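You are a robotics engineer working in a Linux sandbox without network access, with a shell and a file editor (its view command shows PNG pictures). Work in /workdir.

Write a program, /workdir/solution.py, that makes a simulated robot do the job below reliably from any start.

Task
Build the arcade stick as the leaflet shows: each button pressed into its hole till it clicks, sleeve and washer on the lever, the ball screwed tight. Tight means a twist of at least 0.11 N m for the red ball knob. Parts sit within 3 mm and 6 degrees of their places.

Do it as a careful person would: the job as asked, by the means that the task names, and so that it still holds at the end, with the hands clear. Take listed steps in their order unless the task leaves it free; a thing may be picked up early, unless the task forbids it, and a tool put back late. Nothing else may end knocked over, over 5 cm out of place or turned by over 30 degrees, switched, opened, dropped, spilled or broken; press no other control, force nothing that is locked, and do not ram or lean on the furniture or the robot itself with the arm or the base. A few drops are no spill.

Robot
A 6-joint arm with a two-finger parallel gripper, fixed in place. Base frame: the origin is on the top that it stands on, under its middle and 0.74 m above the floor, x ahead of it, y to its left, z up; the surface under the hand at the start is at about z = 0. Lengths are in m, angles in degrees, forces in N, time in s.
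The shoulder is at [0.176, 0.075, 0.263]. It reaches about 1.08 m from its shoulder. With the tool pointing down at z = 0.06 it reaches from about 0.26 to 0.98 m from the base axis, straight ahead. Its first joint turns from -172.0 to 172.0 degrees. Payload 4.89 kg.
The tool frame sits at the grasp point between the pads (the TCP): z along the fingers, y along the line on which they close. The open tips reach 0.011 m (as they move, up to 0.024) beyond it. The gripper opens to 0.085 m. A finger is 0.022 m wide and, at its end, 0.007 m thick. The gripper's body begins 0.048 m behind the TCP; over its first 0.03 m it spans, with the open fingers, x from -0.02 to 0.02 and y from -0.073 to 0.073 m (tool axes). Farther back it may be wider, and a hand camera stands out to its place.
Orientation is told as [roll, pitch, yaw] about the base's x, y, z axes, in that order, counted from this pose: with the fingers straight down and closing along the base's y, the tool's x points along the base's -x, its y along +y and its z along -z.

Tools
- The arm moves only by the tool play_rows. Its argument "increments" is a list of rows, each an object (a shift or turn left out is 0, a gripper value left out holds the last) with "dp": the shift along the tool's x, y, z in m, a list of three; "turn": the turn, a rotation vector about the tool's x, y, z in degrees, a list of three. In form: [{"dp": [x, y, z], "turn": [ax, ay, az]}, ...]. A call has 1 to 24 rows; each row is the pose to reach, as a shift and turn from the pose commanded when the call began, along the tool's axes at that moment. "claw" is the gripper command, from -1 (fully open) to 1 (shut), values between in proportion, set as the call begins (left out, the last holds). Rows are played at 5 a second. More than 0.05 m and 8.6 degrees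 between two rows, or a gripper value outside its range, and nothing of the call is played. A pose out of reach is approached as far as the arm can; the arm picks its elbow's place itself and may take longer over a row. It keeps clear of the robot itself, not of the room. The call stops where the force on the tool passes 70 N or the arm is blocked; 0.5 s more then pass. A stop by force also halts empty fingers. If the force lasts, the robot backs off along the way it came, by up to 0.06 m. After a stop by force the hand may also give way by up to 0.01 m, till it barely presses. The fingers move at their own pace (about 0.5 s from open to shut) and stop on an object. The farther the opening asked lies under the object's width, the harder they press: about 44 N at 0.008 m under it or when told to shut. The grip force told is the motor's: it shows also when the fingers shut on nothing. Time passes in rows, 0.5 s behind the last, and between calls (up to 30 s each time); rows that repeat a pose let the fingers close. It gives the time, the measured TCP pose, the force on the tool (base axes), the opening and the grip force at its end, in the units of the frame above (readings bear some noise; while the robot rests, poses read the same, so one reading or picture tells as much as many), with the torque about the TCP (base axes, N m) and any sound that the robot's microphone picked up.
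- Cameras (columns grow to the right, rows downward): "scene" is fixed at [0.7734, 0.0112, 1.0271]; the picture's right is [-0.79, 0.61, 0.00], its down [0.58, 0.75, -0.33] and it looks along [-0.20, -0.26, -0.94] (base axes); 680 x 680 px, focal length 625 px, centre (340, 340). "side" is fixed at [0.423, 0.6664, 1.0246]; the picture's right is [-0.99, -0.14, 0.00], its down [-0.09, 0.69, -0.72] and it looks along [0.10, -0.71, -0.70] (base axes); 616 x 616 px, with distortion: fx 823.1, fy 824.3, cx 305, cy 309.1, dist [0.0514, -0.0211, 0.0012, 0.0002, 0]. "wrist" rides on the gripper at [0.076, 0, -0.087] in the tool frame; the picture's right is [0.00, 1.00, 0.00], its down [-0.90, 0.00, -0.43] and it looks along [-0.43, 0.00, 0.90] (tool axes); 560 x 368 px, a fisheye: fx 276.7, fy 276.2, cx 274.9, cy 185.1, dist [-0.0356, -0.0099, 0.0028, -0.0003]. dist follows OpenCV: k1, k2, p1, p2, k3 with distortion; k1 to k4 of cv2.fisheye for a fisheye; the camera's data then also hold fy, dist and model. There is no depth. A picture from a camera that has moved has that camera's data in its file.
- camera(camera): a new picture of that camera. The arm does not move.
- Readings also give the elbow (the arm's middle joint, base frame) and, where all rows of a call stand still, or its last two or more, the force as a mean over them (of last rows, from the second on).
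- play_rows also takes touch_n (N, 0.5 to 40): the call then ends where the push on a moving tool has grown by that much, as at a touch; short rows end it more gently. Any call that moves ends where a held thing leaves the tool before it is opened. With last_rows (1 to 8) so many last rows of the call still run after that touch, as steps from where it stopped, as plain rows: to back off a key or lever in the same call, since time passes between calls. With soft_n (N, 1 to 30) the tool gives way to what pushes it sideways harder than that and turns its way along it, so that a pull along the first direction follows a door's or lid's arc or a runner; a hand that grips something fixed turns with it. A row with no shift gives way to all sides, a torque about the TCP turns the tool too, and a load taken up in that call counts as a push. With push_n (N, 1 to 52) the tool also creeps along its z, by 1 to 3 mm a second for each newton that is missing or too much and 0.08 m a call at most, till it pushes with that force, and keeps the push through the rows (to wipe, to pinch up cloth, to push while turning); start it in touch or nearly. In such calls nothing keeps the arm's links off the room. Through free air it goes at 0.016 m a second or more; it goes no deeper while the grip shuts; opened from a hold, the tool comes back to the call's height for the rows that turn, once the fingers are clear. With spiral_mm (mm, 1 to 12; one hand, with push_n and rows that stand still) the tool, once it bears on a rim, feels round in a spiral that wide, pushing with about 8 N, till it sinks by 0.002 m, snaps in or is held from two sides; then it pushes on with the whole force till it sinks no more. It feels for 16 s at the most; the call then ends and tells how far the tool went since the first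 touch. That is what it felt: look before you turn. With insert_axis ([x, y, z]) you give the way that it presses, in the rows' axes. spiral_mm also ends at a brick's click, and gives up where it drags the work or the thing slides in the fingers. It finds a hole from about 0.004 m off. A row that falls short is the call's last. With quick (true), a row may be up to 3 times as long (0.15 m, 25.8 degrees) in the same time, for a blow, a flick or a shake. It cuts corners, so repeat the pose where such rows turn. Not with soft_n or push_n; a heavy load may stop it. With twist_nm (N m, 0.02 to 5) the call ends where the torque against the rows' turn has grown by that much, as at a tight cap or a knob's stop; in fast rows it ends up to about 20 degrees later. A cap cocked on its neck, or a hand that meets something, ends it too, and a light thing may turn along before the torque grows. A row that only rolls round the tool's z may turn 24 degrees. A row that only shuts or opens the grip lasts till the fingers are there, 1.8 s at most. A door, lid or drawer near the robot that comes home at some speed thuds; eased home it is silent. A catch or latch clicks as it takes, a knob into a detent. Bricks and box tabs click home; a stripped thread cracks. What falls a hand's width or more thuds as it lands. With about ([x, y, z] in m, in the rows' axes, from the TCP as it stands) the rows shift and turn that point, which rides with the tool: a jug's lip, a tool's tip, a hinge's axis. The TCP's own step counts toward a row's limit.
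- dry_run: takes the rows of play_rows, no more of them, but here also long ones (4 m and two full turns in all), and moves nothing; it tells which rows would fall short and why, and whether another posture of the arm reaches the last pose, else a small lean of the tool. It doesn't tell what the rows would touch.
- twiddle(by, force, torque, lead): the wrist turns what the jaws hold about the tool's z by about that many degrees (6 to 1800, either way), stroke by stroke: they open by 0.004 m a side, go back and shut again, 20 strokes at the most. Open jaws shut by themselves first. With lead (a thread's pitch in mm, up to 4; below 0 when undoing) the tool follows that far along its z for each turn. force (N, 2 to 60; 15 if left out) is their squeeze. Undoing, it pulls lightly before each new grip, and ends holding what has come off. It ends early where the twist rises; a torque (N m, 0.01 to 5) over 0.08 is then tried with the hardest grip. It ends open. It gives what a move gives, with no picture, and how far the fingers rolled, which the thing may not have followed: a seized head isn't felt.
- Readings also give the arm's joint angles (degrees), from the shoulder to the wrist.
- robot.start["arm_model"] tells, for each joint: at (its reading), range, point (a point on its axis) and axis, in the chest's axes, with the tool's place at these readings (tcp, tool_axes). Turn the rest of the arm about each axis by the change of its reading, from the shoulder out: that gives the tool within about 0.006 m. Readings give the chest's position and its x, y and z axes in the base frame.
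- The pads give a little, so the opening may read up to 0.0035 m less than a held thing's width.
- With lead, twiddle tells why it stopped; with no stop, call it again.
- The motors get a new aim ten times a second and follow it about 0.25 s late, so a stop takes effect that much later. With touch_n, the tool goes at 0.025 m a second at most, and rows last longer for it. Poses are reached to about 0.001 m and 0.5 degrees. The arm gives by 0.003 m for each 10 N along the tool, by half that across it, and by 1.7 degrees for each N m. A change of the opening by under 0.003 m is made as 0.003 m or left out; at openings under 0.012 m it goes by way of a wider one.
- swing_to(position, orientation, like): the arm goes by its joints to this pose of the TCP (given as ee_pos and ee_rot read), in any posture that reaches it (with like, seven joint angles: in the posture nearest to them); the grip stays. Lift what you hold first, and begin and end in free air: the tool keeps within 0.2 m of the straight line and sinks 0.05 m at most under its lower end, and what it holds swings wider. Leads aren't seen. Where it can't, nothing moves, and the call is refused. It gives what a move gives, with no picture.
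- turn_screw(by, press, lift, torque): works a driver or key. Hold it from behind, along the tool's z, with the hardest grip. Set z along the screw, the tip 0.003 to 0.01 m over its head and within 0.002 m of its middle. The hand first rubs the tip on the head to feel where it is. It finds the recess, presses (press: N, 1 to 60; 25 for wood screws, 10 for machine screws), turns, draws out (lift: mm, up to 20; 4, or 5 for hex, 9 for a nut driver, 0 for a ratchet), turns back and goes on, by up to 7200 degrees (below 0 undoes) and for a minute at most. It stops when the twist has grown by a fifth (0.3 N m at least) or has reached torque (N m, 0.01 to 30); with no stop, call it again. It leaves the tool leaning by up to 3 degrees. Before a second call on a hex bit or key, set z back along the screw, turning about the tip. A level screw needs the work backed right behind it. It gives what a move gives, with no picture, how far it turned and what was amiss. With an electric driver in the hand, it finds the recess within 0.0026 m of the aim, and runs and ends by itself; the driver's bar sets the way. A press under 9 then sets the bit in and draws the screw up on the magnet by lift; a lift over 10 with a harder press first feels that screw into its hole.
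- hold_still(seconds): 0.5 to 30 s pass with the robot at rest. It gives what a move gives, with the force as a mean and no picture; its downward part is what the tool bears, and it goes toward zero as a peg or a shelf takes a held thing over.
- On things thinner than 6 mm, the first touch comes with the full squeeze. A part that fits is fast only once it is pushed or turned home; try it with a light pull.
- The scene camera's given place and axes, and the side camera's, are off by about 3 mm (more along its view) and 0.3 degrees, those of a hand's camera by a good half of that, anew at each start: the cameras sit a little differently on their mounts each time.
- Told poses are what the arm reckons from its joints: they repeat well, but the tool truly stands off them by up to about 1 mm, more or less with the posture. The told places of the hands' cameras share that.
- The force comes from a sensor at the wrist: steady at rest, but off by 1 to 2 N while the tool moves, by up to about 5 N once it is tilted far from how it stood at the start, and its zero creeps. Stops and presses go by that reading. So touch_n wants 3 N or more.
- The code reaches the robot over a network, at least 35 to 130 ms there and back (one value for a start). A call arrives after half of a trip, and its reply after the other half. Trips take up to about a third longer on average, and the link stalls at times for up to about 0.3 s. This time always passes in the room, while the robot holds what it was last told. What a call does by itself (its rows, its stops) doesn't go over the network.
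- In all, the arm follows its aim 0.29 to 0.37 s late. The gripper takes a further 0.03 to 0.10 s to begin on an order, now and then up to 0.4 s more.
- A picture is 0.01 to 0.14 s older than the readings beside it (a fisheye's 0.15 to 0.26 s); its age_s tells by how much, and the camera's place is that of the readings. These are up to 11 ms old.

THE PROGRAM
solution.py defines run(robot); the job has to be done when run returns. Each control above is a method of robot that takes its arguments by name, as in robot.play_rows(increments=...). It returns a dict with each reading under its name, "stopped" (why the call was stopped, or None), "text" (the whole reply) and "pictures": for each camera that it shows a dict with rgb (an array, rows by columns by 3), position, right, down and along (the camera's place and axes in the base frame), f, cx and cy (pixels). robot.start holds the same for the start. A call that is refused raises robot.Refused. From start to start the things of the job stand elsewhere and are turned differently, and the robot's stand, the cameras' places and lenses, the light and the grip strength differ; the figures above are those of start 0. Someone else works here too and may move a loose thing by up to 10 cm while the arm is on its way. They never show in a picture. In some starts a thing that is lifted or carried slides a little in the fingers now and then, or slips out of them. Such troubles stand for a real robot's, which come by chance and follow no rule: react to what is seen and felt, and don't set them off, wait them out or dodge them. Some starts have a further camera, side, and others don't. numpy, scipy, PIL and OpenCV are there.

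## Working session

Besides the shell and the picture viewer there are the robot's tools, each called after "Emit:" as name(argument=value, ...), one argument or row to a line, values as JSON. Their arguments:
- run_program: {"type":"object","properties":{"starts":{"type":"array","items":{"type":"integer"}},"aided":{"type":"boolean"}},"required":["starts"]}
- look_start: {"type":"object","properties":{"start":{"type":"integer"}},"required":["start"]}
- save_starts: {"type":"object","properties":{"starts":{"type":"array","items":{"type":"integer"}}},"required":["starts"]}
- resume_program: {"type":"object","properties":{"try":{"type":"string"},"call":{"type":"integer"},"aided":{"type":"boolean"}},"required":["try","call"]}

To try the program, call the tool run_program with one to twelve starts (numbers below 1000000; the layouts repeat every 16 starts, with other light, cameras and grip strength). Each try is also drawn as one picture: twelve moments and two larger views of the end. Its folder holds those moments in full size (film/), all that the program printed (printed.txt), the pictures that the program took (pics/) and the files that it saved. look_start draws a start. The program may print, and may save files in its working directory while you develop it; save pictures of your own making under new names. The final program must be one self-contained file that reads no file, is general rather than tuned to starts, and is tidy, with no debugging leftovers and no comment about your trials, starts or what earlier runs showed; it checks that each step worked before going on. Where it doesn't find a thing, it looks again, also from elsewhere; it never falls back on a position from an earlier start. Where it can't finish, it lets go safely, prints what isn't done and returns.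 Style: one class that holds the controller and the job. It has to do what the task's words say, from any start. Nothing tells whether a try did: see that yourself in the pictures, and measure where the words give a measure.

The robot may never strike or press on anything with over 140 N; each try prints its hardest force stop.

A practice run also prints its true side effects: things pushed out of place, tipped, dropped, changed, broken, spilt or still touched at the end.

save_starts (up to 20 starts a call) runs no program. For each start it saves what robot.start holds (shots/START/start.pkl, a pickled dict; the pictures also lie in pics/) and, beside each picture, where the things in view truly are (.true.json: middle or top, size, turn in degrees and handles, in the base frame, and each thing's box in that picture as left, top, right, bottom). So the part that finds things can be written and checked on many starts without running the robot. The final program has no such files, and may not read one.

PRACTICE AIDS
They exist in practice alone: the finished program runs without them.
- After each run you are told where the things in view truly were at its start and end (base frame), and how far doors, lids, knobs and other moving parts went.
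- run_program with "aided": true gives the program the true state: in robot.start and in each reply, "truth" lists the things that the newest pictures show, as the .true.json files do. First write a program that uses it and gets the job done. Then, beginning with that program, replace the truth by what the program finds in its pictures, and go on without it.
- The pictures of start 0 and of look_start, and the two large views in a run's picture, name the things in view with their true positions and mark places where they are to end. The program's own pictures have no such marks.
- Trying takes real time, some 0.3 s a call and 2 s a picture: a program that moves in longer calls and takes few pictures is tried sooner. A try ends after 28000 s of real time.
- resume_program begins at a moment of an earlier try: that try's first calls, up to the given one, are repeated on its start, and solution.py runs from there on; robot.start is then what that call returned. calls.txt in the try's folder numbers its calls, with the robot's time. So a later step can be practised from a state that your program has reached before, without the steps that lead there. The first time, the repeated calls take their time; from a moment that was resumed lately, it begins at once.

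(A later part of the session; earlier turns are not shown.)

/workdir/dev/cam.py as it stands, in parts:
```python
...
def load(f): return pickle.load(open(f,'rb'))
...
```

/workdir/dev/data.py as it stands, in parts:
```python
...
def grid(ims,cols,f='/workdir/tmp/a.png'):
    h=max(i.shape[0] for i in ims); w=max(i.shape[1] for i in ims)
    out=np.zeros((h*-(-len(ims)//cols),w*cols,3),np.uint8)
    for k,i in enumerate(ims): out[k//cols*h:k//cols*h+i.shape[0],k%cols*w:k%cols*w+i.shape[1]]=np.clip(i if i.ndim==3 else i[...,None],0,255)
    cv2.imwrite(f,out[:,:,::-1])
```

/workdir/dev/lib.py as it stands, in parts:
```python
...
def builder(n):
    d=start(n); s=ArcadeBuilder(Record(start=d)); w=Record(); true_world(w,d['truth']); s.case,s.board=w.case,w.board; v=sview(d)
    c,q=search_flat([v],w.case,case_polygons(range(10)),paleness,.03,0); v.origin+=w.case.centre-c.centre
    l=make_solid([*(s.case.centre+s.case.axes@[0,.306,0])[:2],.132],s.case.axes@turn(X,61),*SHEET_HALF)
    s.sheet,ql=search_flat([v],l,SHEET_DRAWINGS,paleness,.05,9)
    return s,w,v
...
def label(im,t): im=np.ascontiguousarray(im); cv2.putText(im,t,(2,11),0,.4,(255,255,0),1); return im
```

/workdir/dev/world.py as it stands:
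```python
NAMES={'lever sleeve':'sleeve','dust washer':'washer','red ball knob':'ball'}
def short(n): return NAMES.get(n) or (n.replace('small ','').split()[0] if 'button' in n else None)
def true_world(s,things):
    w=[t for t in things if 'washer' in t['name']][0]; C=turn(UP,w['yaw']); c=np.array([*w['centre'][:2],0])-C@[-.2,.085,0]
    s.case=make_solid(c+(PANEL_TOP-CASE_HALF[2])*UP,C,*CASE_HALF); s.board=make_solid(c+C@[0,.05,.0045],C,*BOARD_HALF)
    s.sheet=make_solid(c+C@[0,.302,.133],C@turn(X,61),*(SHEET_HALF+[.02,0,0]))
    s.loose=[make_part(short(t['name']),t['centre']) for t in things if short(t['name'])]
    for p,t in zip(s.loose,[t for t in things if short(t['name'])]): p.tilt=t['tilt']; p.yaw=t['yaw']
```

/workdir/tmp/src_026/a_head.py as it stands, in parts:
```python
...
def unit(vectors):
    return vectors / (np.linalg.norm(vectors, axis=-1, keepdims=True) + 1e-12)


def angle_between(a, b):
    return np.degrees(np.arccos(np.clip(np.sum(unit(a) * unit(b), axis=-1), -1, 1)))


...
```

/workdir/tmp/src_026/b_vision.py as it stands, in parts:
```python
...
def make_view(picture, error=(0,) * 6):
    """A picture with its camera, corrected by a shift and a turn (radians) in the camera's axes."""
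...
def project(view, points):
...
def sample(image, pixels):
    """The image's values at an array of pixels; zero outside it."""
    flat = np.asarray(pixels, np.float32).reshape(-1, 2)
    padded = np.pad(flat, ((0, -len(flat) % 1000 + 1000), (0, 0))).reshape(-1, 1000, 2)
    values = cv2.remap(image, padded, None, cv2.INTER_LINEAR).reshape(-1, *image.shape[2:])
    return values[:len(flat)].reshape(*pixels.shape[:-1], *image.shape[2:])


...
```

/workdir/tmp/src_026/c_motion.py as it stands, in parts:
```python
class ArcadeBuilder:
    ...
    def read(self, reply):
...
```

Emit:
run_program(
  starts=[3204,3205,3206,3207,3208,3209,3210,3211,3212,3213,3214,3215],
  aided=false,
)

```text
start 3204: the program ran to its end; ended at 1005 s after 578 calls; force stops 0; side effects: none; picture: runs/026_start3204/film.png
truly, at the start (base frame, m): lever sleeve middle [0.112, -0.742, 0.021], turned -180.0 degrees; dust washer middle [0.21, -0.8, 0.018], turned 90.0 degrees; red arcade button middle [0.426, -0.411, 0.016], turned 138.0 degrees; blue arcade button middle [0.207, -0.852, 0.025], turned 72.0 degrees; yellow arcade button middle [0.351, -0.951, 0.016], turned 40.0 degrees; green arcade button middle [0.119, -0.298, 0.025], turned 80.0 degrees; yellow arcade button middle [0.285, -0.4, 0.025], turned -90.0 degrees; green arcade button middle [0.49, -0.883, 0.016], turned 84.0 degrees; red arcade button middle [0.285, -0.8, 0.025], turned -90.0 degrees; blue arcade button middle [0.355, -0.248, 0.016], turned -47.0 degrees; small white arcade button middle [0.098, -0.402, 0.025], turned 152.0 degrees; small orange arcade button middle [0.145, -0.87, 0.025], turned 5.0 degrees; red ball knob middle [0.272, -0.324, 0.025], turned -62.0 degrees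; arcade stick leaflet middle [-0.037, -0.597, 0.133], turned 89.0 degrees; arcade stick case middle [0.295, -0.6, 0.053], turned 90.0 degrees; arcade work board middle [0.245, -0.6, 0.011], turned 90.0 degrees
truly, at the end (base frame, m): lever sleeve middle [0.3, -0.689, 0.076], turned -165.0 degrees; dust washer middle [0.3, -0.688, 0.065], turned 104.0 degrees; red arcade button middle [0.312, -0.534, 0.058], turned -178.0 degrees; blue arcade button middle [0.271, -0.569, 0.058], turned 24.0 degrees; yellow arcade button middle [0.326, -0.614, 0.058], turned -82.0 degrees; green arcade button middle [0.312, -0.574, 0.058], turned 68.0 degrees; yellow arcade button middle [0.271, -0.529, 0.058], turned -102.0 degrees; green arcade button middle [0.277, -0.489, 0.058], turned 82.0 degrees; red arcade button middle [0.285, -0.609, 0.058], turned -86.0 degrees; blue arcade button middle [0.318, -0.494, 0.058], turned 72.0 degrees; small white arcade button middle [0.225, -0.551, 0.058], turned 164.0 degrees; small orange arcade button middle [0.225, -0.511, 0.058], turned -30.0 degrees; red ball knob middle [0.3, -0.689, 0.104], turned -125.0 degrees; arcade stick case middle [0.295, -0.601, 0.053], turned 90.0 degrees; arcade work board middle [0.245, -0.601, 0.011], turned 90.0 degrees; arcade stick leaflet middle [-0.037, -0.597, 0.133], turned 89.0 degrees
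Step 9 (red): it has moved.
The arcade stick is built.

start 3205: the program ran to its end; ended at 1023 s after 578 calls; force stops 0; side effects: none; picture: runs/026_start3205/film.png
truly, at the start (base frame, m): lever sleeve middle [0.59, -0.367, 0.021], turned -95.0 degrees; dust washer middle [0.8, -0.29, 0.018], turned -180.0 degrees; red arcade button middle [0.318, -0.185, 0.025], turned 172.0 degrees; blue arcade button middle [0.849, -0.227, 0.025], turned 172.0 degrees; yellow arcade button middle [0.728, -0.013, 0.016], turned -62.0 degrees; green arcade button middle [0.374, -0.392, 0.025], turned -50.0 degrees; yellow arcade button middle [0.523, -0.34, 0.025], turned 79.0 degrees; green arcade button middle [0.901, -0.153, 0.025], turned -135.0 degrees; red arcade button middle [0.714, -0.404, 0.025], turned 158.0 degrees; blue arcade button middle [0.344, -0.035, 0.016], turned -62.0 degrees; small white arcade button middle [0.449, -0.353, 0.025], turned 130.0 degrees; small orange arcade button middle [0.89, -0.327, 0.025], turned 160.0 degrees; red ball knob middle [0.284, -0.255, 0.025], turned 133.0 degrees; arcade stick leaflet middle [0.59, -0.538, 0.133], turned 180.0 degrees
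truly, at the end (base frame, m): lever sleeve middle [0.688, -0.199, 0.076], turned -81.0 degrees; dust washer middle [0.688, -0.2, 0.065], turned -180.0 degrees; red arcade button middle [0.608, -0.215, 0.058], turned -157.0 degrees; blue arcade button middle [0.568, -0.229, 0.058], turned 158.0 degrees; yellow arcade button middle [0.613, -0.174, 0.058], turned -33.0 degrees; green arcade button middle [0.573, -0.188, 0.058], turned -36.0 degrees; yellow arcade button middle [0.528, -0.229, 0.058], turned -9.0 degrees; green arcade button middle [0.488, -0.224, 0.058], turned -118.0 degrees; red arcade button middle [0.533, -0.188, 0.058], turned 161.0 degrees; blue arcade button middle [0.493, -0.183, 0.058], turned 173.0 degrees; small white arcade button middle [0.55, -0.275, 0.058], turned 145.0 degrees; small orange arcade button middle [0.51, -0.275, 0.058], turned 27.0 degrees; red ball knob middle [0.688, -0.2, 0.104], turned 78.0 degrees; arcade stick case middle [0.6, -0.205, 0.053], turned -180.0 degrees; arcade work board middle [0.6, -0.256, 0.011], turned 180.0 degrees; arcade stick leaflet middle [0.59, -0.538, 0.133], turned 180.0 degrees
Step 6 (green): it has moved.
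The arcade stick is built.

start 3206: the program ran to its end; ended at 917 s after 537 calls; force stops 0; side effects: none; picture: runs/026_start3206/film.png
truly, at the start (base frame, m): lever sleeve middle [0.571, -0.36, 0.021], turned 117.0 degrees; dust washer middle [0.8, -0.29, 0.018], turned 180.0 degrees; red arcade button middle [0.255, -0.122, 0.016], turned 81.0 degrees; blue arcade button middle [0.897, -0.312, 0.025], turned -22.0 degrees; yellow arcade button middle [0.898, -0.15, 0.025], turned 117.0 degrees; green arcade button middle [0.326, -0.254, 0.025], turned 79.0 degrees; yellow arcade button middle [0.4, -0.215, 0.025], turned 0.0 degrees; green arcade button middle [0.706, -0.018, 0.016], turned -53.0 degrees; red arcade button middle [0.66, -0.36, 0.025], turned -34.0 degrees; blue arcade button middle [0.373, -0.146, 0.025], turned -6.0 degrees; small white arcade button middle [0.414, -0.33, 0.025], turned -27.0 degrees; small orange arcade button middle [0.89, -0.384, 0.025], turned -25.0 degrees; red ball knob middle [0.29, -0.358, 0.025], turned 100.0 degrees; arcade stick case middle [0.6, -0.205, 0.053], turned 180.0 degrees; arcade work board middle [0.6, -0.255, 0.011], turned 180.0 degrees
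truly, at the end (base frame, m): lever sleeve middle [0.688, -0.2, 0.076], turned 130.0 degrees; dust washer middle [0.688, -0.2, 0.065], turned 179.0 degrees; red arcade button middle [0.533, -0.189, 0.058], turned 101.0 degrees; blue arcade button middle [0.569, -0.23, 0.058], turned -22.0 degrees; yellow arcade button middle [0.613, -0.174, 0.058], turned 72.0 degrees; green arcade button middle [0.573, -0.188, 0.058], turned 168.0 degrees; yellow arcade button middle [0.529, -0.23, 0.058], turned -1.0 degrees; green arcade button middle [0.489, -0.224, 0.058], turned 151.0 degrees; red arcade button middle [0.609, -0.215, 0.058], turned -19.0 degrees; blue arcade button middle [0.493, -0.183, 0.058], turned 9.0 degrees; small white arcade button middle [0.551, -0.276, 0.058], turned -13.0 degrees; small orange arcade button middle [0.511, -0.276, 0.058], turned -83.0 degrees; red ball knob middle [0.688, -0.2, 0.104], turned 70.0 degrees; arcade stick case middle [0.601, -0.205, 0.053], turned -180.0 degrees; arcade work board middle [0.601, -0.256, 0.011], turned 180.0 degrees; arcade stick leaflet middle [0.618, -0.524, 0.133], turned -179.0 degrees
The arcade stick is built.

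start 3207: the program ran to its end; ended at 1066 s after 630 calls; force stops 0; side effects: none; picture: runs/026_start3207/film.png
truly, at the start (base frame, m): lever sleeve middle [0.794, -0.422, 0.007], turned 180.0 degrees; dust washer middle [0.8, -0.29, 0.018], turned -180.0 degrees; red arcade button middle [0.422, 0.002, 0.016], turned 89.0 degrees; blue arcade button middle [0.855, -0.441, 0.016], turned -16.0 degrees; yellow arcade button middle [0.785, 0.012, 0.016], turned 73.0 degrees; green arcade button middle [0.357, -0.322, 0.025], turned -15.0 degrees; yellow arcade button middle [0.548, -0.366, 0.025], turned -65.0 degrees; green arcade button middle [0.852, -0.019, 0.016], turned 110.0 degrees; red arcade button middle [0.746, -0.375, 0.025], turned -134.0 degrees; blue arcade button middle [0.304, -0.138, 0.025], turned 175.0 degrees; small white arcade button middle [0.603, -0.373, 0.025], turned 166.0 degrees; small orange arcade button middle [0.963, -0.34, 0.013], turned -120.0 degrees; red ball knob middle [0.176, -0.331, 0.016], turned -124.0 degrees; arcade stick case middle [0.6, -0.205, 0.053], turned -180.0 degrees; arcade work board middle [0.6, -0.255, 0.011], turned -180.0 degrees; arcade stick leaflet middle [0.603, -0.536, 0.133], turned -179.0 degrees
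truly, at the end (base frame, m): lever sleeve middle [0.689, -0.2, 0.076], turned 103.0 degrees; dust washer middle [0.688, -0.2, 0.065], turned 180.0 degrees; red arcade button middle [0.533, -0.188, 0.058], turned 58.0 degrees; blue arcade button middle [0.493, -0.182, 0.058], turned -106.0 degrees; yellow arcade button middle [0.613, -0.174, 0.058], turned 101.0 degrees; green arcade button middle [0.573, -0.188, 0.058], turned 56.0 degrees; yellow arcade button middle [0.528, -0.229, 0.058], turned -97.0 degrees; green arcade button middle [0.488, -0.223, 0.058], turned 96.0 degrees; red arcade button middle [0.608, -0.215, 0.058], turned -134.0 degrees; blue arcade button middle [0.568, -0.229, 0.058], turned -172.0 degrees; small white arcade button middle [0.551, -0.275, 0.058], turned 163.0 degrees; small orange arcade button middle [0.511, -0.275, 0.058], turned 21.0 degrees; red ball knob middle [0.688, -0.2, 0.104], turned 131.0 degrees; arcade stick case middle [0.6, -0.205, 0.053], turned -180.0 degrees; arcade work board middle [0.6, -0.255, 0.011], turned 180.0 degrees; arcade stick leaflet middle [0.603, -0.536, 0.133], turned -179.0 degrees
The arcade stick is built.

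start 3208: the program ran to its end; ended at 975 s after 587 calls; force stops 0; side effects: none; picture: runs/026_start3208/film.png
truly, at the start (base frame, m): lever sleeve middle [0.633, -0.359, 0.021], turned 92.0 degrees; dust washer middle [0.8, -0.29, 0.018], turned -180.0 degrees; red arcade button middle [0.234, -0.109, 0.016], turned -40.0 degrees; blue arcade button middle [0.87, -0.215, 0.025], turned 0.0 degrees; yellow arcade button middle [0.92, -0.008, 0.016], turned 121.0 degrees; green arcade button middle [0.363, -0.364, 0.025], turned -30.0 degrees; yellow arcade button middle [0.462, -0.391, 0.025], turned 103.0 degrees; green arcade button middle [0.762, -0.042, 0.016], turned -99.0 degrees; red arcade button middle [0.8, -0.215, 0.025], turned 0.0 degrees; blue arcade button middle [0.426, 0.02, 0.016], turned 132.0 degrees; small white arcade button middle [0.414, -0.348, 0.025], turned -4.0 degrees; small orange arcade button middle [0.875, -0.428, 0.013], turned -38.0 degrees; red ball knob middle [0.19, -0.328, 0.017], turned 118.0 degrees; arcade stick case middle [0.6, -0.205, 0.053], turned 180.0 degrees; arcade work board middle [0.6, -0.255, 0.011], turned 180.0 degrees
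truly, at the end (base frame, m): lever sleeve middle [0.689, -0.201, 0.076], turned 106.0 degrees; dust washer middle [0.688, -0.2, 0.065], turned 179.0 degrees; red arcade button middle [0.534, -0.188, 0.058], turned -9.0 degrees; blue arcade button middle [0.568, -0.229, 0.058], turned -16.0 degrees; yellow arcade button middle [0.614, -0.174, 0.058], turned 121.0 degrees; green arcade button middle [0.574, -0.188, 0.058], turned 44.0 degrees; yellow arcade button middle [0.528, -0.229, 0.058], turned 43.0 degrees; green arcade button middle [0.488, -0.223, 0.058], turned -115.0 degrees; red arcade button middle [0.609, -0.215, 0.058], turned -15.0 degrees; blue arcade button middle [0.494, -0.182, 0.058], turned 86.0 degrees; small white arcade button middle [0.55, -0.275, 0.058], turned 13.0 degrees; small orange arcade button middle [0.51, -0.275, 0.058], turned -119.0 degrees; red ball knob middle [0.689, -0.201, 0.104], turned -154.0 degrees; arcade stick case middle [0.601, -0.205, 0.053], turned 180.0 degrees; arcade work board middle [0.6, -0.255, 0.011], turned -180.0 degrees; arcade stick leaflet middle [0.602, -0.535, 0.133], turned -179.0 degrees
Step 7 (yellow): it has moved.
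The arcade stick is built.

start 3209: the program ran to its end; ended at 994 s after 542 calls; force stops 0; side effects: none; picture: runs/026_start3209/film.png
truly, at the start (base frame, m): lever sleeve middle [0.441, -0.259, 0.021], turned 150.0 degrees; dust washer middle [0.34, -0.25, 0.018], turned -90.0 degrees; red arcade button middle [0.103, -0.671, 0.016], turned 116.0 degrees; blue arcade button middle [0.427, -0.177, 0.025], turned -105.0 degrees; yellow arcade button middle [0.002, -0.232, 0.016], turned 31.0 degrees; green arcade button middle [0.423, -0.689, 0.025], turned 147.0 degrees; yellow arcade button middle [0.386, -0.57, 0.025], turned 1.0 degrees; green arcade button middle [0.246, -0.132, 0.025], turned -9.0 degrees; red arcade button middle [0.405, -0.331, 0.025], turned -120.0 degrees; blue arcade button middle [0.183, -0.808, 0.016], turned 62.0 degrees; small white arcade button middle [0.446, -0.49, 0.025], turned 34.0 degrees; small orange arcade button middle [0.287, -0.196, 0.025], turned -26.0 degrees; red ball knob middle [0.331, -0.877, 0.016], turned -1.0 degrees; arcade stick leaflet middle [0.585, -0.464, 0.133], turned -89.0 degrees; arcade work board middle [0.305, -0.45, 0.011], turned -90.0 degrees; arcade stick case middle [0.255, -0.45, 0.053], turned -90.0 degrees
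truly, at the end (base frame, m): lever sleeve middle [0.249, -0.362, 0.076], turned 120.0 degrees; dust washer middle [0.249, -0.362, 0.065], turned -104.0 degrees; red arcade button middle [0.265, -0.442, 0.058], turned 132.0 degrees; blue arcade button middle [0.232, -0.557, 0.058], turned -13.0 degrees; yellow arcade button middle [0.224, -0.437, 0.058], turned -12.0 degrees; green arcade button middle [0.238, -0.477, 0.058], turned 162.0 degrees; yellow arcade button middle [0.279, -0.522, 0.058], turned 79.0 degrees; green arcade button middle [0.273, -0.562, 0.058], turned -23.0 degrees; red arcade button middle [0.238, -0.517, 0.058], turned 163.0 degrees; blue arcade button middle [0.279, -0.482, 0.058], turned -70.0 degrees; small white arcade button middle [0.325, -0.5, 0.058], turned 19.0 degrees; small orange arcade button middle [0.325, -0.54, 0.058], turned -27.0 degrees; red ball knob middle [0.25, -0.362, 0.104], turned -16.0 degrees; arcade stick case middle [0.255, -0.45, 0.053], turned -90.0 degrees; arcade work board middle [0.305, -0.45, 0.011], turned -90.0 degrees; arcade stick leaflet middle [0.585, -0.464, 0.133], turned -89.0 degrees
Step 3 (red): it has moved.
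The arcade stick is built.

start 3210: the program ran to its end; ended at 965 s after 536 calls; force stops 0; side effects: none; picture: runs/026_start3210/film.png
truly, at the start (base frame, m): lever sleeve middle [0.706, -0.364, 0.021], turned -125.0 degrees; dust washer middle [0.8, -0.29, 0.018], turned -180.0 degrees; red arcade button middle [0.237, -0.168, 0.016], turned -4.0 degrees; blue arcade button middle [0.844, -0.347, 0.025], turned -100.0 degrees; yellow arcade button middle [0.812, 0.026, 0.016], turned -81.0 degrees; green arcade button middle [0.37, -0.337, 0.025], turned -177.0 degrees; yellow arcade button middle [0.497, -0.337, 0.025], turned 63.0 degrees; green arcade button middle [0.909, -0.138, 0.025], turned 174.0 degrees; red arcade button middle [0.8, -0.215, 0.025], turned 0.0 degrees; blue arcade button middle [0.334, -0.183, 0.025], turned -86.0 degrees; small white arcade button middle [0.637, -0.404, 0.025], turned 51.0 degrees; small orange arcade button middle [0.915, -0.377, 0.025], turned -15.0 degrees; red ball knob middle [0.375, -0.258, 0.025], turned -80.0 degrees; arcade stick leaflet middle [0.667, -0.536, 0.133], turned 180.0 degrees
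truly, at the end (base frame, m): lever sleeve middle [0.689, -0.201, 0.076], turned -110.0 degrees; dust washer middle [0.689, -0.201, 0.065], turned 179.0 degrees; red arcade button middle [0.534, -0.189, 0.058], turned 44.0 degrees; blue arcade button middle [0.494, -0.183, 0.058], turned -120.0 degrees; yellow arcade button middle [0.614, -0.175, 0.058], turned -52.0 degrees; green arcade button middle [0.489, -0.224, 0.058], turned 155.0 degrees; yellow arcade button middle [0.529, -0.23, 0.058], turned 133.0 degrees; green arcade button middle [0.574, -0.189, 0.058], turned -159.0 degrees; red arcade button middle [0.609, -0.216, 0.058], turned -17.0 degrees; blue arcade button middle [0.569, -0.23, 0.058], turned -27.0 degrees; small white arcade button middle [0.551, -0.276, 0.058], turned 49.0 degrees; small orange arcade button middle [0.511, -0.276, 0.058], turned -46.0 degrees; red ball knob middle [0.689, -0.201, 0.104], turned -143.0 degrees; arcade stick case middle [0.601, -0.206, 0.053], turned -180.0 degrees; arcade work board middle [0.601, -0.256, 0.011], turned 180.0 degrees; arcade stick leaflet middle [0.667, -0.536, 0.133], turned 180.0 degrees
The arcade stick is built.

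start 3211: the program ran to its end; ended at 896 s after 552 calls; force stops 0; side effects: none; picture: runs/026_start3211/film.png
truly, at the start (base frame, m): lever sleeve middle [0.458, -0.541, 0.021], turned 51.0 degrees; dust washer middle [0.573, -0.558, 0.018], turned 135.0 degrees; red arcade button middle [0.471, -0.103, 0.016], turned -19.0 degrees; blue arcade button middle [0.635, -0.575, 0.025], turned 107.0 degrees; yellow arcade button middle [0.748, -0.419, 0.016], turned 136.0 degrees; green arcade button middle [0.272, -0.144, 0.025], turned -100.0 degrees; yellow arcade button middle [0.279, -0.296, 0.025], turned -116.0 degrees; green arcade button middle [0.802, -0.48, 0.016], turned 12.0 degrees; red arcade button middle [0.626, -0.505, 0.025], turned -45.0 degrees; blue arcade button middle [0.408, -0.041, 0.016], turned -40.0 degrees; small white arcade button middle [0.303, -0.355, 0.025], turned -20.0 degrees; small orange arcade button middle [0.607, -0.663, 0.025], turned -105.0 degrees; red ball knob middle [0.189, -0.279, 0.025], turned -138.0 degrees; arcade stick case middle [0.492, -0.357, 0.053], turned 135.0 degrees; arcade work board middle [0.456, -0.392, 0.011], turned 135.0 degrees; arcade stick leaflet middle [0.26, -0.586, 0.133], turned 135.0 degrees
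truly, at the end (base frame, m): lever sleeve middle [0.558, -0.416, 0.076], turned 63.0 degrees; dust washer middle [0.558, -0.416, 0.065], turned 135.0 degrees; red arcade button middle [0.491, -0.371, 0.058], turned -45.0 degrees; blue arcade button middle [0.453, -0.352, 0.058], turned -179.0 degrees; yellow arcade button middle [0.524, -0.345, 0.058], turned -141.0 degrees; green arcade button middle [0.4, -0.292, 0.058], turned -161.0 degrees; yellow arcade button middle [0.425, -0.324, 0.058], turned -87.0 degrees; green arcade button middle [0.485, -0.327, 0.058], turned -129.0 degrees; red arcade button middle [0.457, -0.299, 0.058], turned -91.0 degrees; blue arcade button middle [0.433, -0.266, 0.058], turned -54.0 degrees; small white arcade button middle [0.408, -0.372, 0.058], turned -2.0 degrees; small orange arcade button middle [0.379, -0.344, 0.058], turned 162.0 degrees; red ball knob middle [0.558, -0.417, 0.104], turned 56.0 degrees; arcade stick case middle [0.492, -0.358, 0.053], turned 135.0 degrees; arcade work board middle [0.457, -0.393, 0.011], turned 135.0 degrees; arcade stick leaflet middle [0.26, -0.586, 0.133], turned 135.0 degrees
Step 3 (red): it has moved.
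The arcade stick is built.

start 3212: the program ran to its end; ended at 926 s after 540 calls; force stops 0; side effects: none; picture: runs/026_start3212/film.png
truly, at the start (base frame, m): lever sleeve middle [0.501, -0.397, 0.021], turned -112.0 degrees; dust washer middle [0.75, -0.29, 0.018], turned -180.0 degrees; red arcade button middle [0.264, -0.069, 0.016], turned -164.0 degrees; blue arcade button middle [0.806, -0.409, 0.025], turned 142.0 degrees; yellow arcade button middle [0.75, -0.145, 0.025], turned 0.0 degrees; green arcade button middle [0.286, -0.342, 0.025], turned -25.0 degrees; yellow arcade button middle [0.376, -0.361, 0.025], turned -9.0 degrees; green arcade button middle [0.749, -0.063, 0.016], turned -160.0 degrees; red arcade button middle [0.712, -0.389, 0.025], turned 147.0 degrees; blue arcade button middle [0.338, -0.13, 0.025], turned -70.0 degrees; small white arcade button middle [0.508, -0.354, 0.025], turned 148.0 degrees; small orange arcade button middle [0.825, -0.256, 0.025], turned -90.0 degrees; red ball knob middle [0.267, -0.279, 0.025], turned -120.0 degrees; arcade stick case middle [0.55, -0.205, 0.053], turned 180.0 degrees; arcade work board middle [0.55, -0.255, 0.011], turned 180.0 degrees
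truly, at the end (base frame, m): lever sleeve middle [0.638, -0.2, 0.076], turned -82.0 degrees; dust washer middle [0.638, -0.201, 0.065], turned -180.0 degrees; red arcade button middle [0.484, -0.189, 0.058], turned -1.0 degrees; blue arcade button middle [0.444, -0.183, 0.058], turned 98.0 degrees; yellow arcade button middle [0.479, -0.23, 0.058], turned -43.0 degrees; green arcade button middle [0.524, -0.189, 0.058], turned -9.0 degrees; yellow arcade button middle [0.564, -0.174, 0.058], turned 98.0 degrees; green arcade button middle [0.439, -0.224, 0.058], turned -175.0 degrees; red arcade button middle [0.559, -0.215, 0.058], turned 146.0 degrees; blue arcade button middle [0.519, -0.23, 0.058], turned -142.0 degrees; small white arcade button middle [0.501, -0.276, 0.058], turned 145.0 degrees; small orange arcade button middle [0.461, -0.276, 0.058], turned 134.0 degrees; red ball knob middle [0.639, -0.2, 0.104], turned 0.0 degrees; arcade stick case middle [0.551, -0.205, 0.053], turned -180.0 degrees; arcade work board middle [0.551, -0.255, 0.011], turned 180.0 degrees; arcade stick leaflet middle [0.55, -0.535, 0.133], turned 180.0 degrees
The arcade stick is built.

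start 3213: the program ran to its end; ended at 1012 s after 610 calls; force stops 0; side effects: none; picture: runs/026_start3213/film.png
truly, at the start (base frame, m): lever sleeve middle [0.662, -0.303, 0.021], turned -141.0 degrees; dust washer middle [0.8, -0.19, 0.018], turned 180.0 degrees; red arcade button middle [0.282, -0.039, 0.025], turned 87.0 degrees; blue arcade button middle [0.884, -0.131, 0.025], turned 17.0 degrees; yellow arcade button middle [0.837, 0.035, 0.016], turned -11.0 degrees; green arcade button middle [0.366, -0.236, 0.025], turned 121.0 degrees; yellow arcade button middle [0.522, -0.303, 0.025], turned 19.0 degrees; green arcade button middle [0.939, 0.008, 0.016], turned -68.0 degrees; red arcade button middle [0.8, -0.115, 0.025], turned 0.0 degrees; blue arcade button middle [0.404, 0.081, 0.016], turned -10.0 degrees; small white arcade button middle [0.4, -0.185, 0.025], turned 0.0 degrees; small orange arcade button middle [0.836, -0.268, 0.025], turned 87.0 degrees; red ball knob middle [0.305, -0.21, 0.025], turned 178.0 degrees; arcade stick leaflet middle [0.6, -0.435, 0.133], turned 180.0 degrees; arcade stick case middle [0.6, -0.105, 0.053], turned 180.0 degrees; arcade work board middle [0.6, -0.155, 0.011], turned 180.0 degrees
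truly, at the end (base frame, m): lever sleeve middle [0.688, -0.1, 0.076], turned -121.0 degrees; dust washer middle [0.688, -0.1, 0.065], turned 180.0 degrees; red arcade button middle [0.533, -0.088, 0.058], turned 27.0 degrees; blue arcade button middle [0.568, -0.129, 0.058], turned 2.0 degrees; yellow arcade button middle [0.613, -0.074, 0.058], turned -64.0 degrees; green arcade button middle [0.488, -0.123, 0.058], turned 121.0 degrees; yellow arcade button middle [0.528, -0.129, 0.058], turned 100.0 degrees; green arcade button middle [0.573, -0.088, 0.058], turned 72.0 degrees; red arcade button middle [0.608, -0.115, 0.058], turned -108.0 degrees; blue arcade button middle [0.493, -0.082, 0.058], turned -70.0 degrees; small white arcade button middle [0.55, -0.175, 0.058], turned 14.0 degrees; small orange arcade button middle [0.51, -0.175, 0.058], turned -46.0 degrees; red ball knob middle [0.688, -0.1, 0.104], turned -127.0 degrees; arcade stick case middle [0.6, -0.105, 0.053], turned -180.0 degrees; arcade work board middle [0.6, -0.155, 0.011], turned 180.0 degrees; arcade stick leaflet middle [0.6, -0.435, 0.133], turned 180.0 degrees
Step 3 (red): stopped in row 4: the held thing left the tool; the commanded pose is now the measured one.
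The arcade stick is built.

start 3214: the program ran to its end; ended at 1016 s after 582 calls; force stops 0; side effects: none; picture: runs/026_start3214/film.png
truly, at the start (base frame, m): lever sleeve middle [0.545, -0.357, 0.021], turned -59.0 degrees; dust washer middle [0.8, -0.29, 0.018], turned 180.0 degrees; red arcade button middle [0.256, -0.138, 0.016], turned -124.0 degrees; blue arcade button middle [0.943, -0.244, 0.016], turned 82.0 degrees; yellow arcade button middle [0.806, -0.119, 0.025], turned 79.0 degrees; green arcade button middle [0.364, -0.375, 0.025], turned 70.0 degrees; yellow arcade button middle [0.44, -0.381, 0.025], turned 54.0 degrees; green arcade button middle [0.767, -0.066, 0.016], turned 81.0 degrees; red arcade button middle [0.781, -0.351, 0.025], turned -114.0 degrees; blue arcade button middle [0.401, -0.135, 0.025], turned -129.0 degrees; small white arcade button middle [0.615, -0.35, 0.025], turned 162.0 degrees; small orange arcade button middle [0.903, -0.373, 0.025], turned 111.0 degrees; red ball knob middle [0.282, -0.338, 0.025], turned -73.0 degrees
truly, at the end (base frame, m): lever sleeve middle [0.688, -0.2, 0.076], turned -46.0 degrees; dust washer middle [0.688, -0.2, 0.065], turned -179.0 degrees; red arcade button middle [0.533, -0.188, 0.058], turned -153.0 degrees; blue arcade button middle [0.493, -0.182, 0.058], turned 146.0 degrees; yellow arcade button middle [0.529, -0.229, 0.058], turned 49.0 degrees; green arcade button middle [0.573, -0.188, 0.058], turned 145.0 degrees; yellow arcade button middle [0.613, -0.174, 0.058], turned 26.0 degrees; green arcade button middle [0.489, -0.224, 0.058], turned 23.0 degrees; red arcade button middle [0.608, -0.215, 0.058], turned -119.0 degrees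; blue arcade button middle [0.569, -0.229, 0.058], turned -126.0 degrees; small white arcade button middle [0.551, -0.275, 0.058], turned 161.0 degrees; small orange arcade button middle [0.511, -0.275, 0.058], turned 111.0 degrees; red ball knob middle [0.688, -0.2, 0.104], turned -85.0 degrees; arcade stick case middle [0.6, -0.205, 0.053], turned -180.0 degrees; arcade work board middle [0.6, -0.255, 0.011], turned 180.0 degrees; arcade stick leaflet middle [0.609, -0.538, 0.133], turned -179.0 degrees
The arcade stick is built.

start 3215: the program ran to its end; ended at 950 s after 577 calls; force stops 0; side effects: none; picture: runs/026_start3215/film.png
truly, at the start (base frame, m): lever sleeve middle [0.578, -0.245, 0.021], turned -122.0 degrees; dust washer middle [0.8, -0.19, 0.018], turned 180.0 degrees; red arcade button middle [0.421, 0.066, 0.016], turned -20.0 degrees; blue arcade button middle [0.866, -0.161, 0.025], turned -153.0 degrees; yellow arcade button middle [0.8, 0.021, 0.016], turned -174.0 degrees; green arcade button middle [0.294, -0.144, 0.025], turned -115.0 degrees; yellow arcade button middle [0.386, -0.197, 0.025], turned 95.0 degrees; green arcade button middle [0.864, 0.049, 0.016], turned 67.0 degrees; red arcade button middle [0.693, -0.299, 0.025], turned 36.0 degrees; blue arcade button middle [0.351, 0.055, 0.016], turned -113.0 degrees; small white arcade button middle [0.629, -0.297, 0.025], turned -63.0 degrees; small orange arcade button middle [0.948, -0.124, 0.013], turned 87.0 degrees; red ball knob middle [0.306, -0.235, 0.025], turned -91.0 degrees; arcade stick case middle [0.6, -0.105, 0.053], turned 180.0 degrees
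truly, at the end (base frame, m): lever sleeve middle [0.688, -0.1, 0.076], turned -104.0 degrees; dust washer middle [0.689, -0.1, 0.065], turned -180.0 degrees; red arcade button middle [0.533, -0.088, 0.058], turned -52.0 degrees; blue arcade button middle [0.569, -0.129, 0.058], turned -123.0 degrees; yellow arcade button middle [0.613, -0.074, 0.058], turned -152.0 degrees; green arcade button middle [0.489, -0.123, 0.058], turned 138.0 degrees; yellow arcade button middle [0.529, -0.129, 0.058], turned 96.0 degrees; green arcade button middle [0.573, -0.088, 0.058], turned 160.0 degrees; red arcade button middle [0.609, -0.115, 0.058], turned 53.0 degrees; blue arcade button middle [0.493, -0.082, 0.058], turned -32.0 degrees; small white arcade button middle [0.551, -0.175, 0.058], turned -68.0 degrees; small orange arcade button middle [0.511, -0.175, 0.058], turned 169.0 degrees; red ball knob middle [0.688, -0.1, 0.104], turned -105.0 degrees; arcade stick case middle [0.6, -0.105, 0.053], turned -180.0 degrees; arcade work board middle [0.6, -0.155, 0.011], turned 180.0 degrees; arcade stick leaflet middle [0.6, -0.435, 0.133], turned 180.0 degrees
Step 1 (white): it has moved.
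The arcade stick is built.
```

View /workdir/runs/026_start3213/film.png

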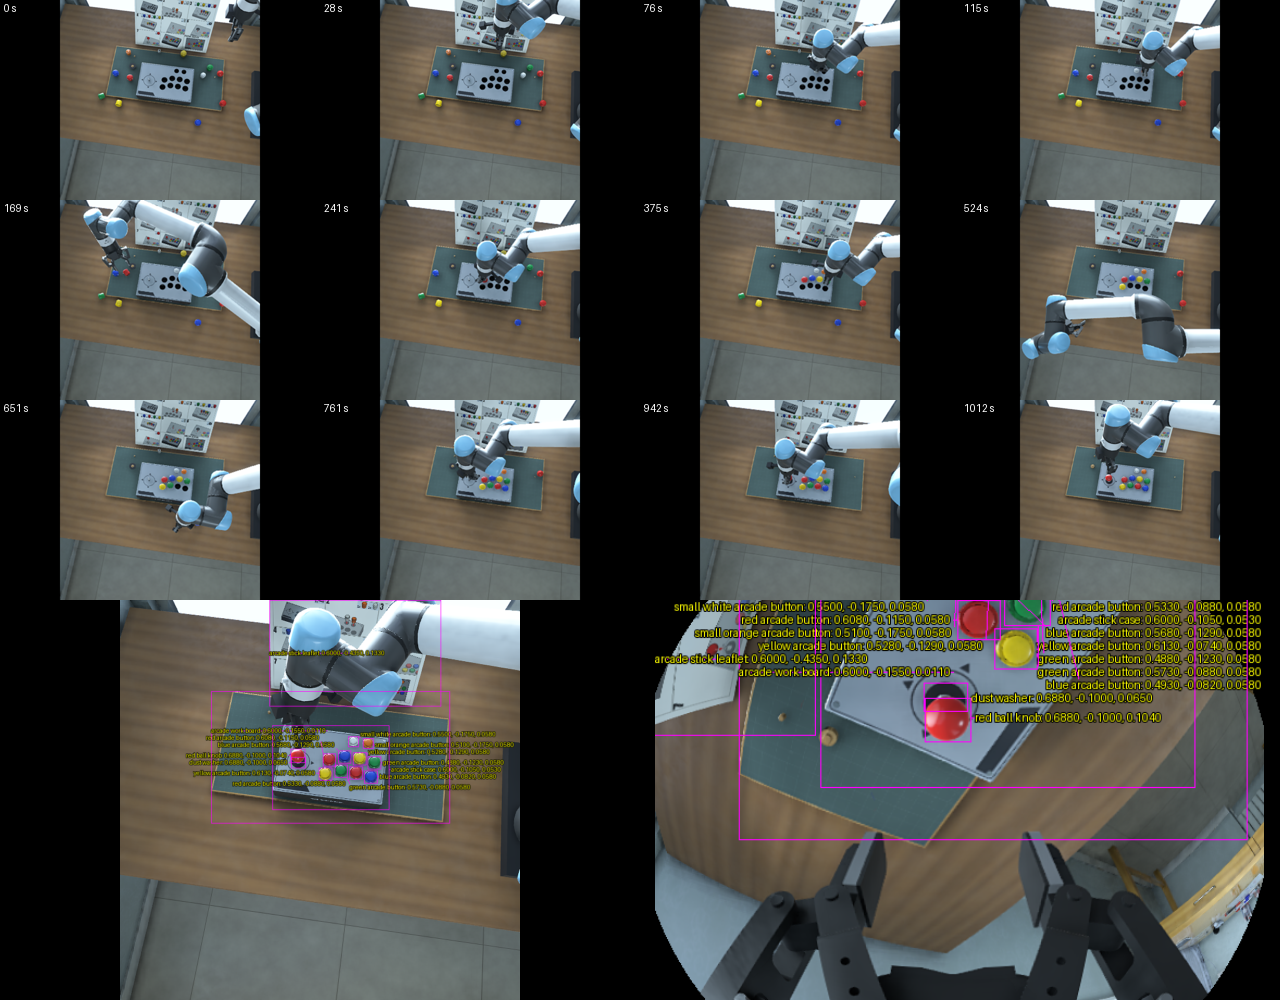

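```bash
cd /workdir; ls runs/026_start3213 runs/026_start3213/film; tail -22 runs/026_start3213/calls.txt | cut -c1-200; cat runs/026_start3213/printed.txt; ls runs/026_start3213/pics | head -12; for r in runs/025_*; do echo $r $(grep twist $r/trace.txt | tail -4 | awk '{print $4}'); done
```

```text
runs/026_start3213:
calls.txt
film
film.png
pics
printed.txt
solution.py

runs/026_start3213/film:
00_0s.png
01_28s.png
02_76s.png
03_115s.png
04_169s.png
05_241s.png
06_375s.png
07_524s.png
08_651s.png
09_761s.png
10_942s.png
11_1012s.png
589 986.8 s play_rows
590 987.9 s hold_still
591 989.0 s play_rows
592 990.0 s hold_still
593 991.1 s play_rows
594 992.2 s hold_still
595 993.3 s play_rows
596 994.3 s hold_still
597 995.4 s play_rows
598 996.5 s hold_still
599 997.4 s play_rows
600 998.5 s play_rows
601 999.5 s hold_still
602 1000.6 s play_rows
603 1001.9 s play_rows
604 1003.7 s play_rows
605 1003.8 s camera
606 1008.6 s play_rows
607 1008.7 s camera
608 1008.8 s camera
609 1010.0 s hold_still
610 1011.5 s play_rows
Step 3 (red): stopped in row 4: the held thing left the tool; the commanded pose is now the measured one.
The arcade stick is built.
000_scene.json
000_scene.png
000_side.json
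000_side.png
000_wrist.json
000_wrist.png
001_scene.json
001_scene.png
003_wrist.json
003_wrist.png
007_wrist.json
007_wrist.png
runs/025_start1607 0.1800 0.1600 0.2100 0.2900
runs/025_start1609 -0.0200 -0.1800 0.1800 0.2000
runs/025_start1612 -0.1100 0.2100 0.2000 0.6000
runs/025_start1623 0.1300 0.1400 0.1500 0.3300
runs/025_start1625 0.1500 0.1700 0.2100 0.3700
runs/025_start1639 -0.2100 0.1700 0.1700 0.4400
runs/025_start1641 0.0100 -0.1300 0.1800 0.5200
runs/025_start1657 -0.1900 0.1900 0.2000 0.4800
```

```bash
cd /workdir/dev; cat > t53.py <<'P'
from lib import *
import glob
ims=[]
runs={int(r.split('start')[1])%16:r for r in sorted(glob.glob('../runs/023_*')+glob.glob('../runs/026_*'))}
for L in range(16):
    s,w,v=builder(L); sh=s.sheet
    a,b=np.meshgrid(np.linspace(.07,.2,300),np.linspace(-.055,-.145,208)); g=sh.centre+a[...,None]*sh.axes[:,0]+b[...,None]*sh.axes[:,1]
    best=None
    for j in glob.glob(runs[L]+'/pics/*_wrist.json'):
        c=json.load(open(j)); o=np.array(c['position']); d=g[104,150]-o
        if angle_between(d,np.array(c['along']))>38 or unit(d)@np.array(c['down'])>.1 or unit(d)@np.array(c['down'])<-.45: continue
        q=abs(unit(d)@sh.axes[:,2])/np.linalg.norm(d)
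        if not best or q>best[0]: best=q,j,c
    q,j,c=best; c['rgb']=cv2.imread(j[:-4]+'png')[...,::-1].copy(); v=make_view(c)
    ims.append(label(sample(c['rgb'].astype(np.float32),project(v,g)).copy(),f'layout {L}'))
grid(ims,4)
P
python3 t53.py
```

```text
Traceback (most recent call last):
  File "/workdir/dev/t53.py", line 14, in <module>
    q,j,c=best; c['rgb']=cv2.imread(j[:-4]+'png')[...,::-1].copy(); v=make_view(c)
    ^^^^^
TypeError: cannot unpack non-iterable NoneType object
```

View /workdir/tmp/a.png

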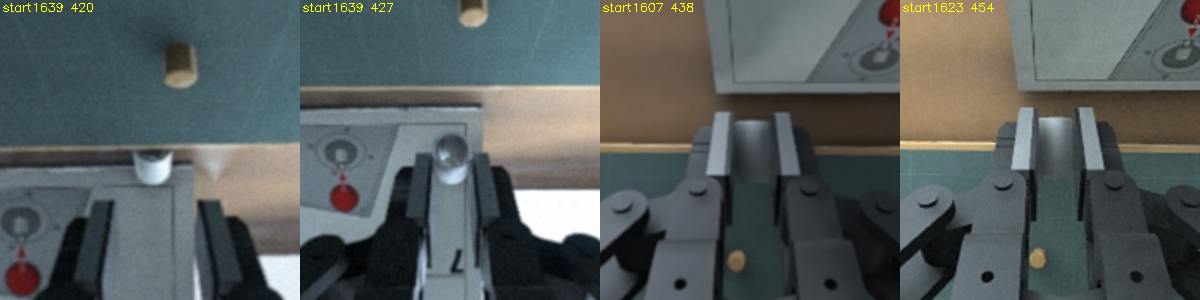

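```bash
cd /workdir/dev; python3 - <<'P'
s=open('t53.py').read()
s=s.replace("""        if angle_between(d,np.array(c['along']))>38 or unit(d)@np.array(c['down'])>.1 or unit(d)@np.array(c['down'])<-.45: continue
        q=abs(unit(d)@sh.axes[:,2])/np.linalg.norm(d)""","""        bad=max(0,angle_between(d,np.array(c['along']))-44)/10+10*max(0,unit(d)@np.array(c['down'])-.15)+10*max(0,-.48-unit(d)@np.array(c['down']))
        q=abs(unit(d)@sh.axes[:,2])/np.linalg.norm(d)-5*bad""")
open('t53.py','w').write(s)
P
python3 t53.py && cp ../tmp/a.png ../tmp/leaflets.png
```

```text
(no output)
```

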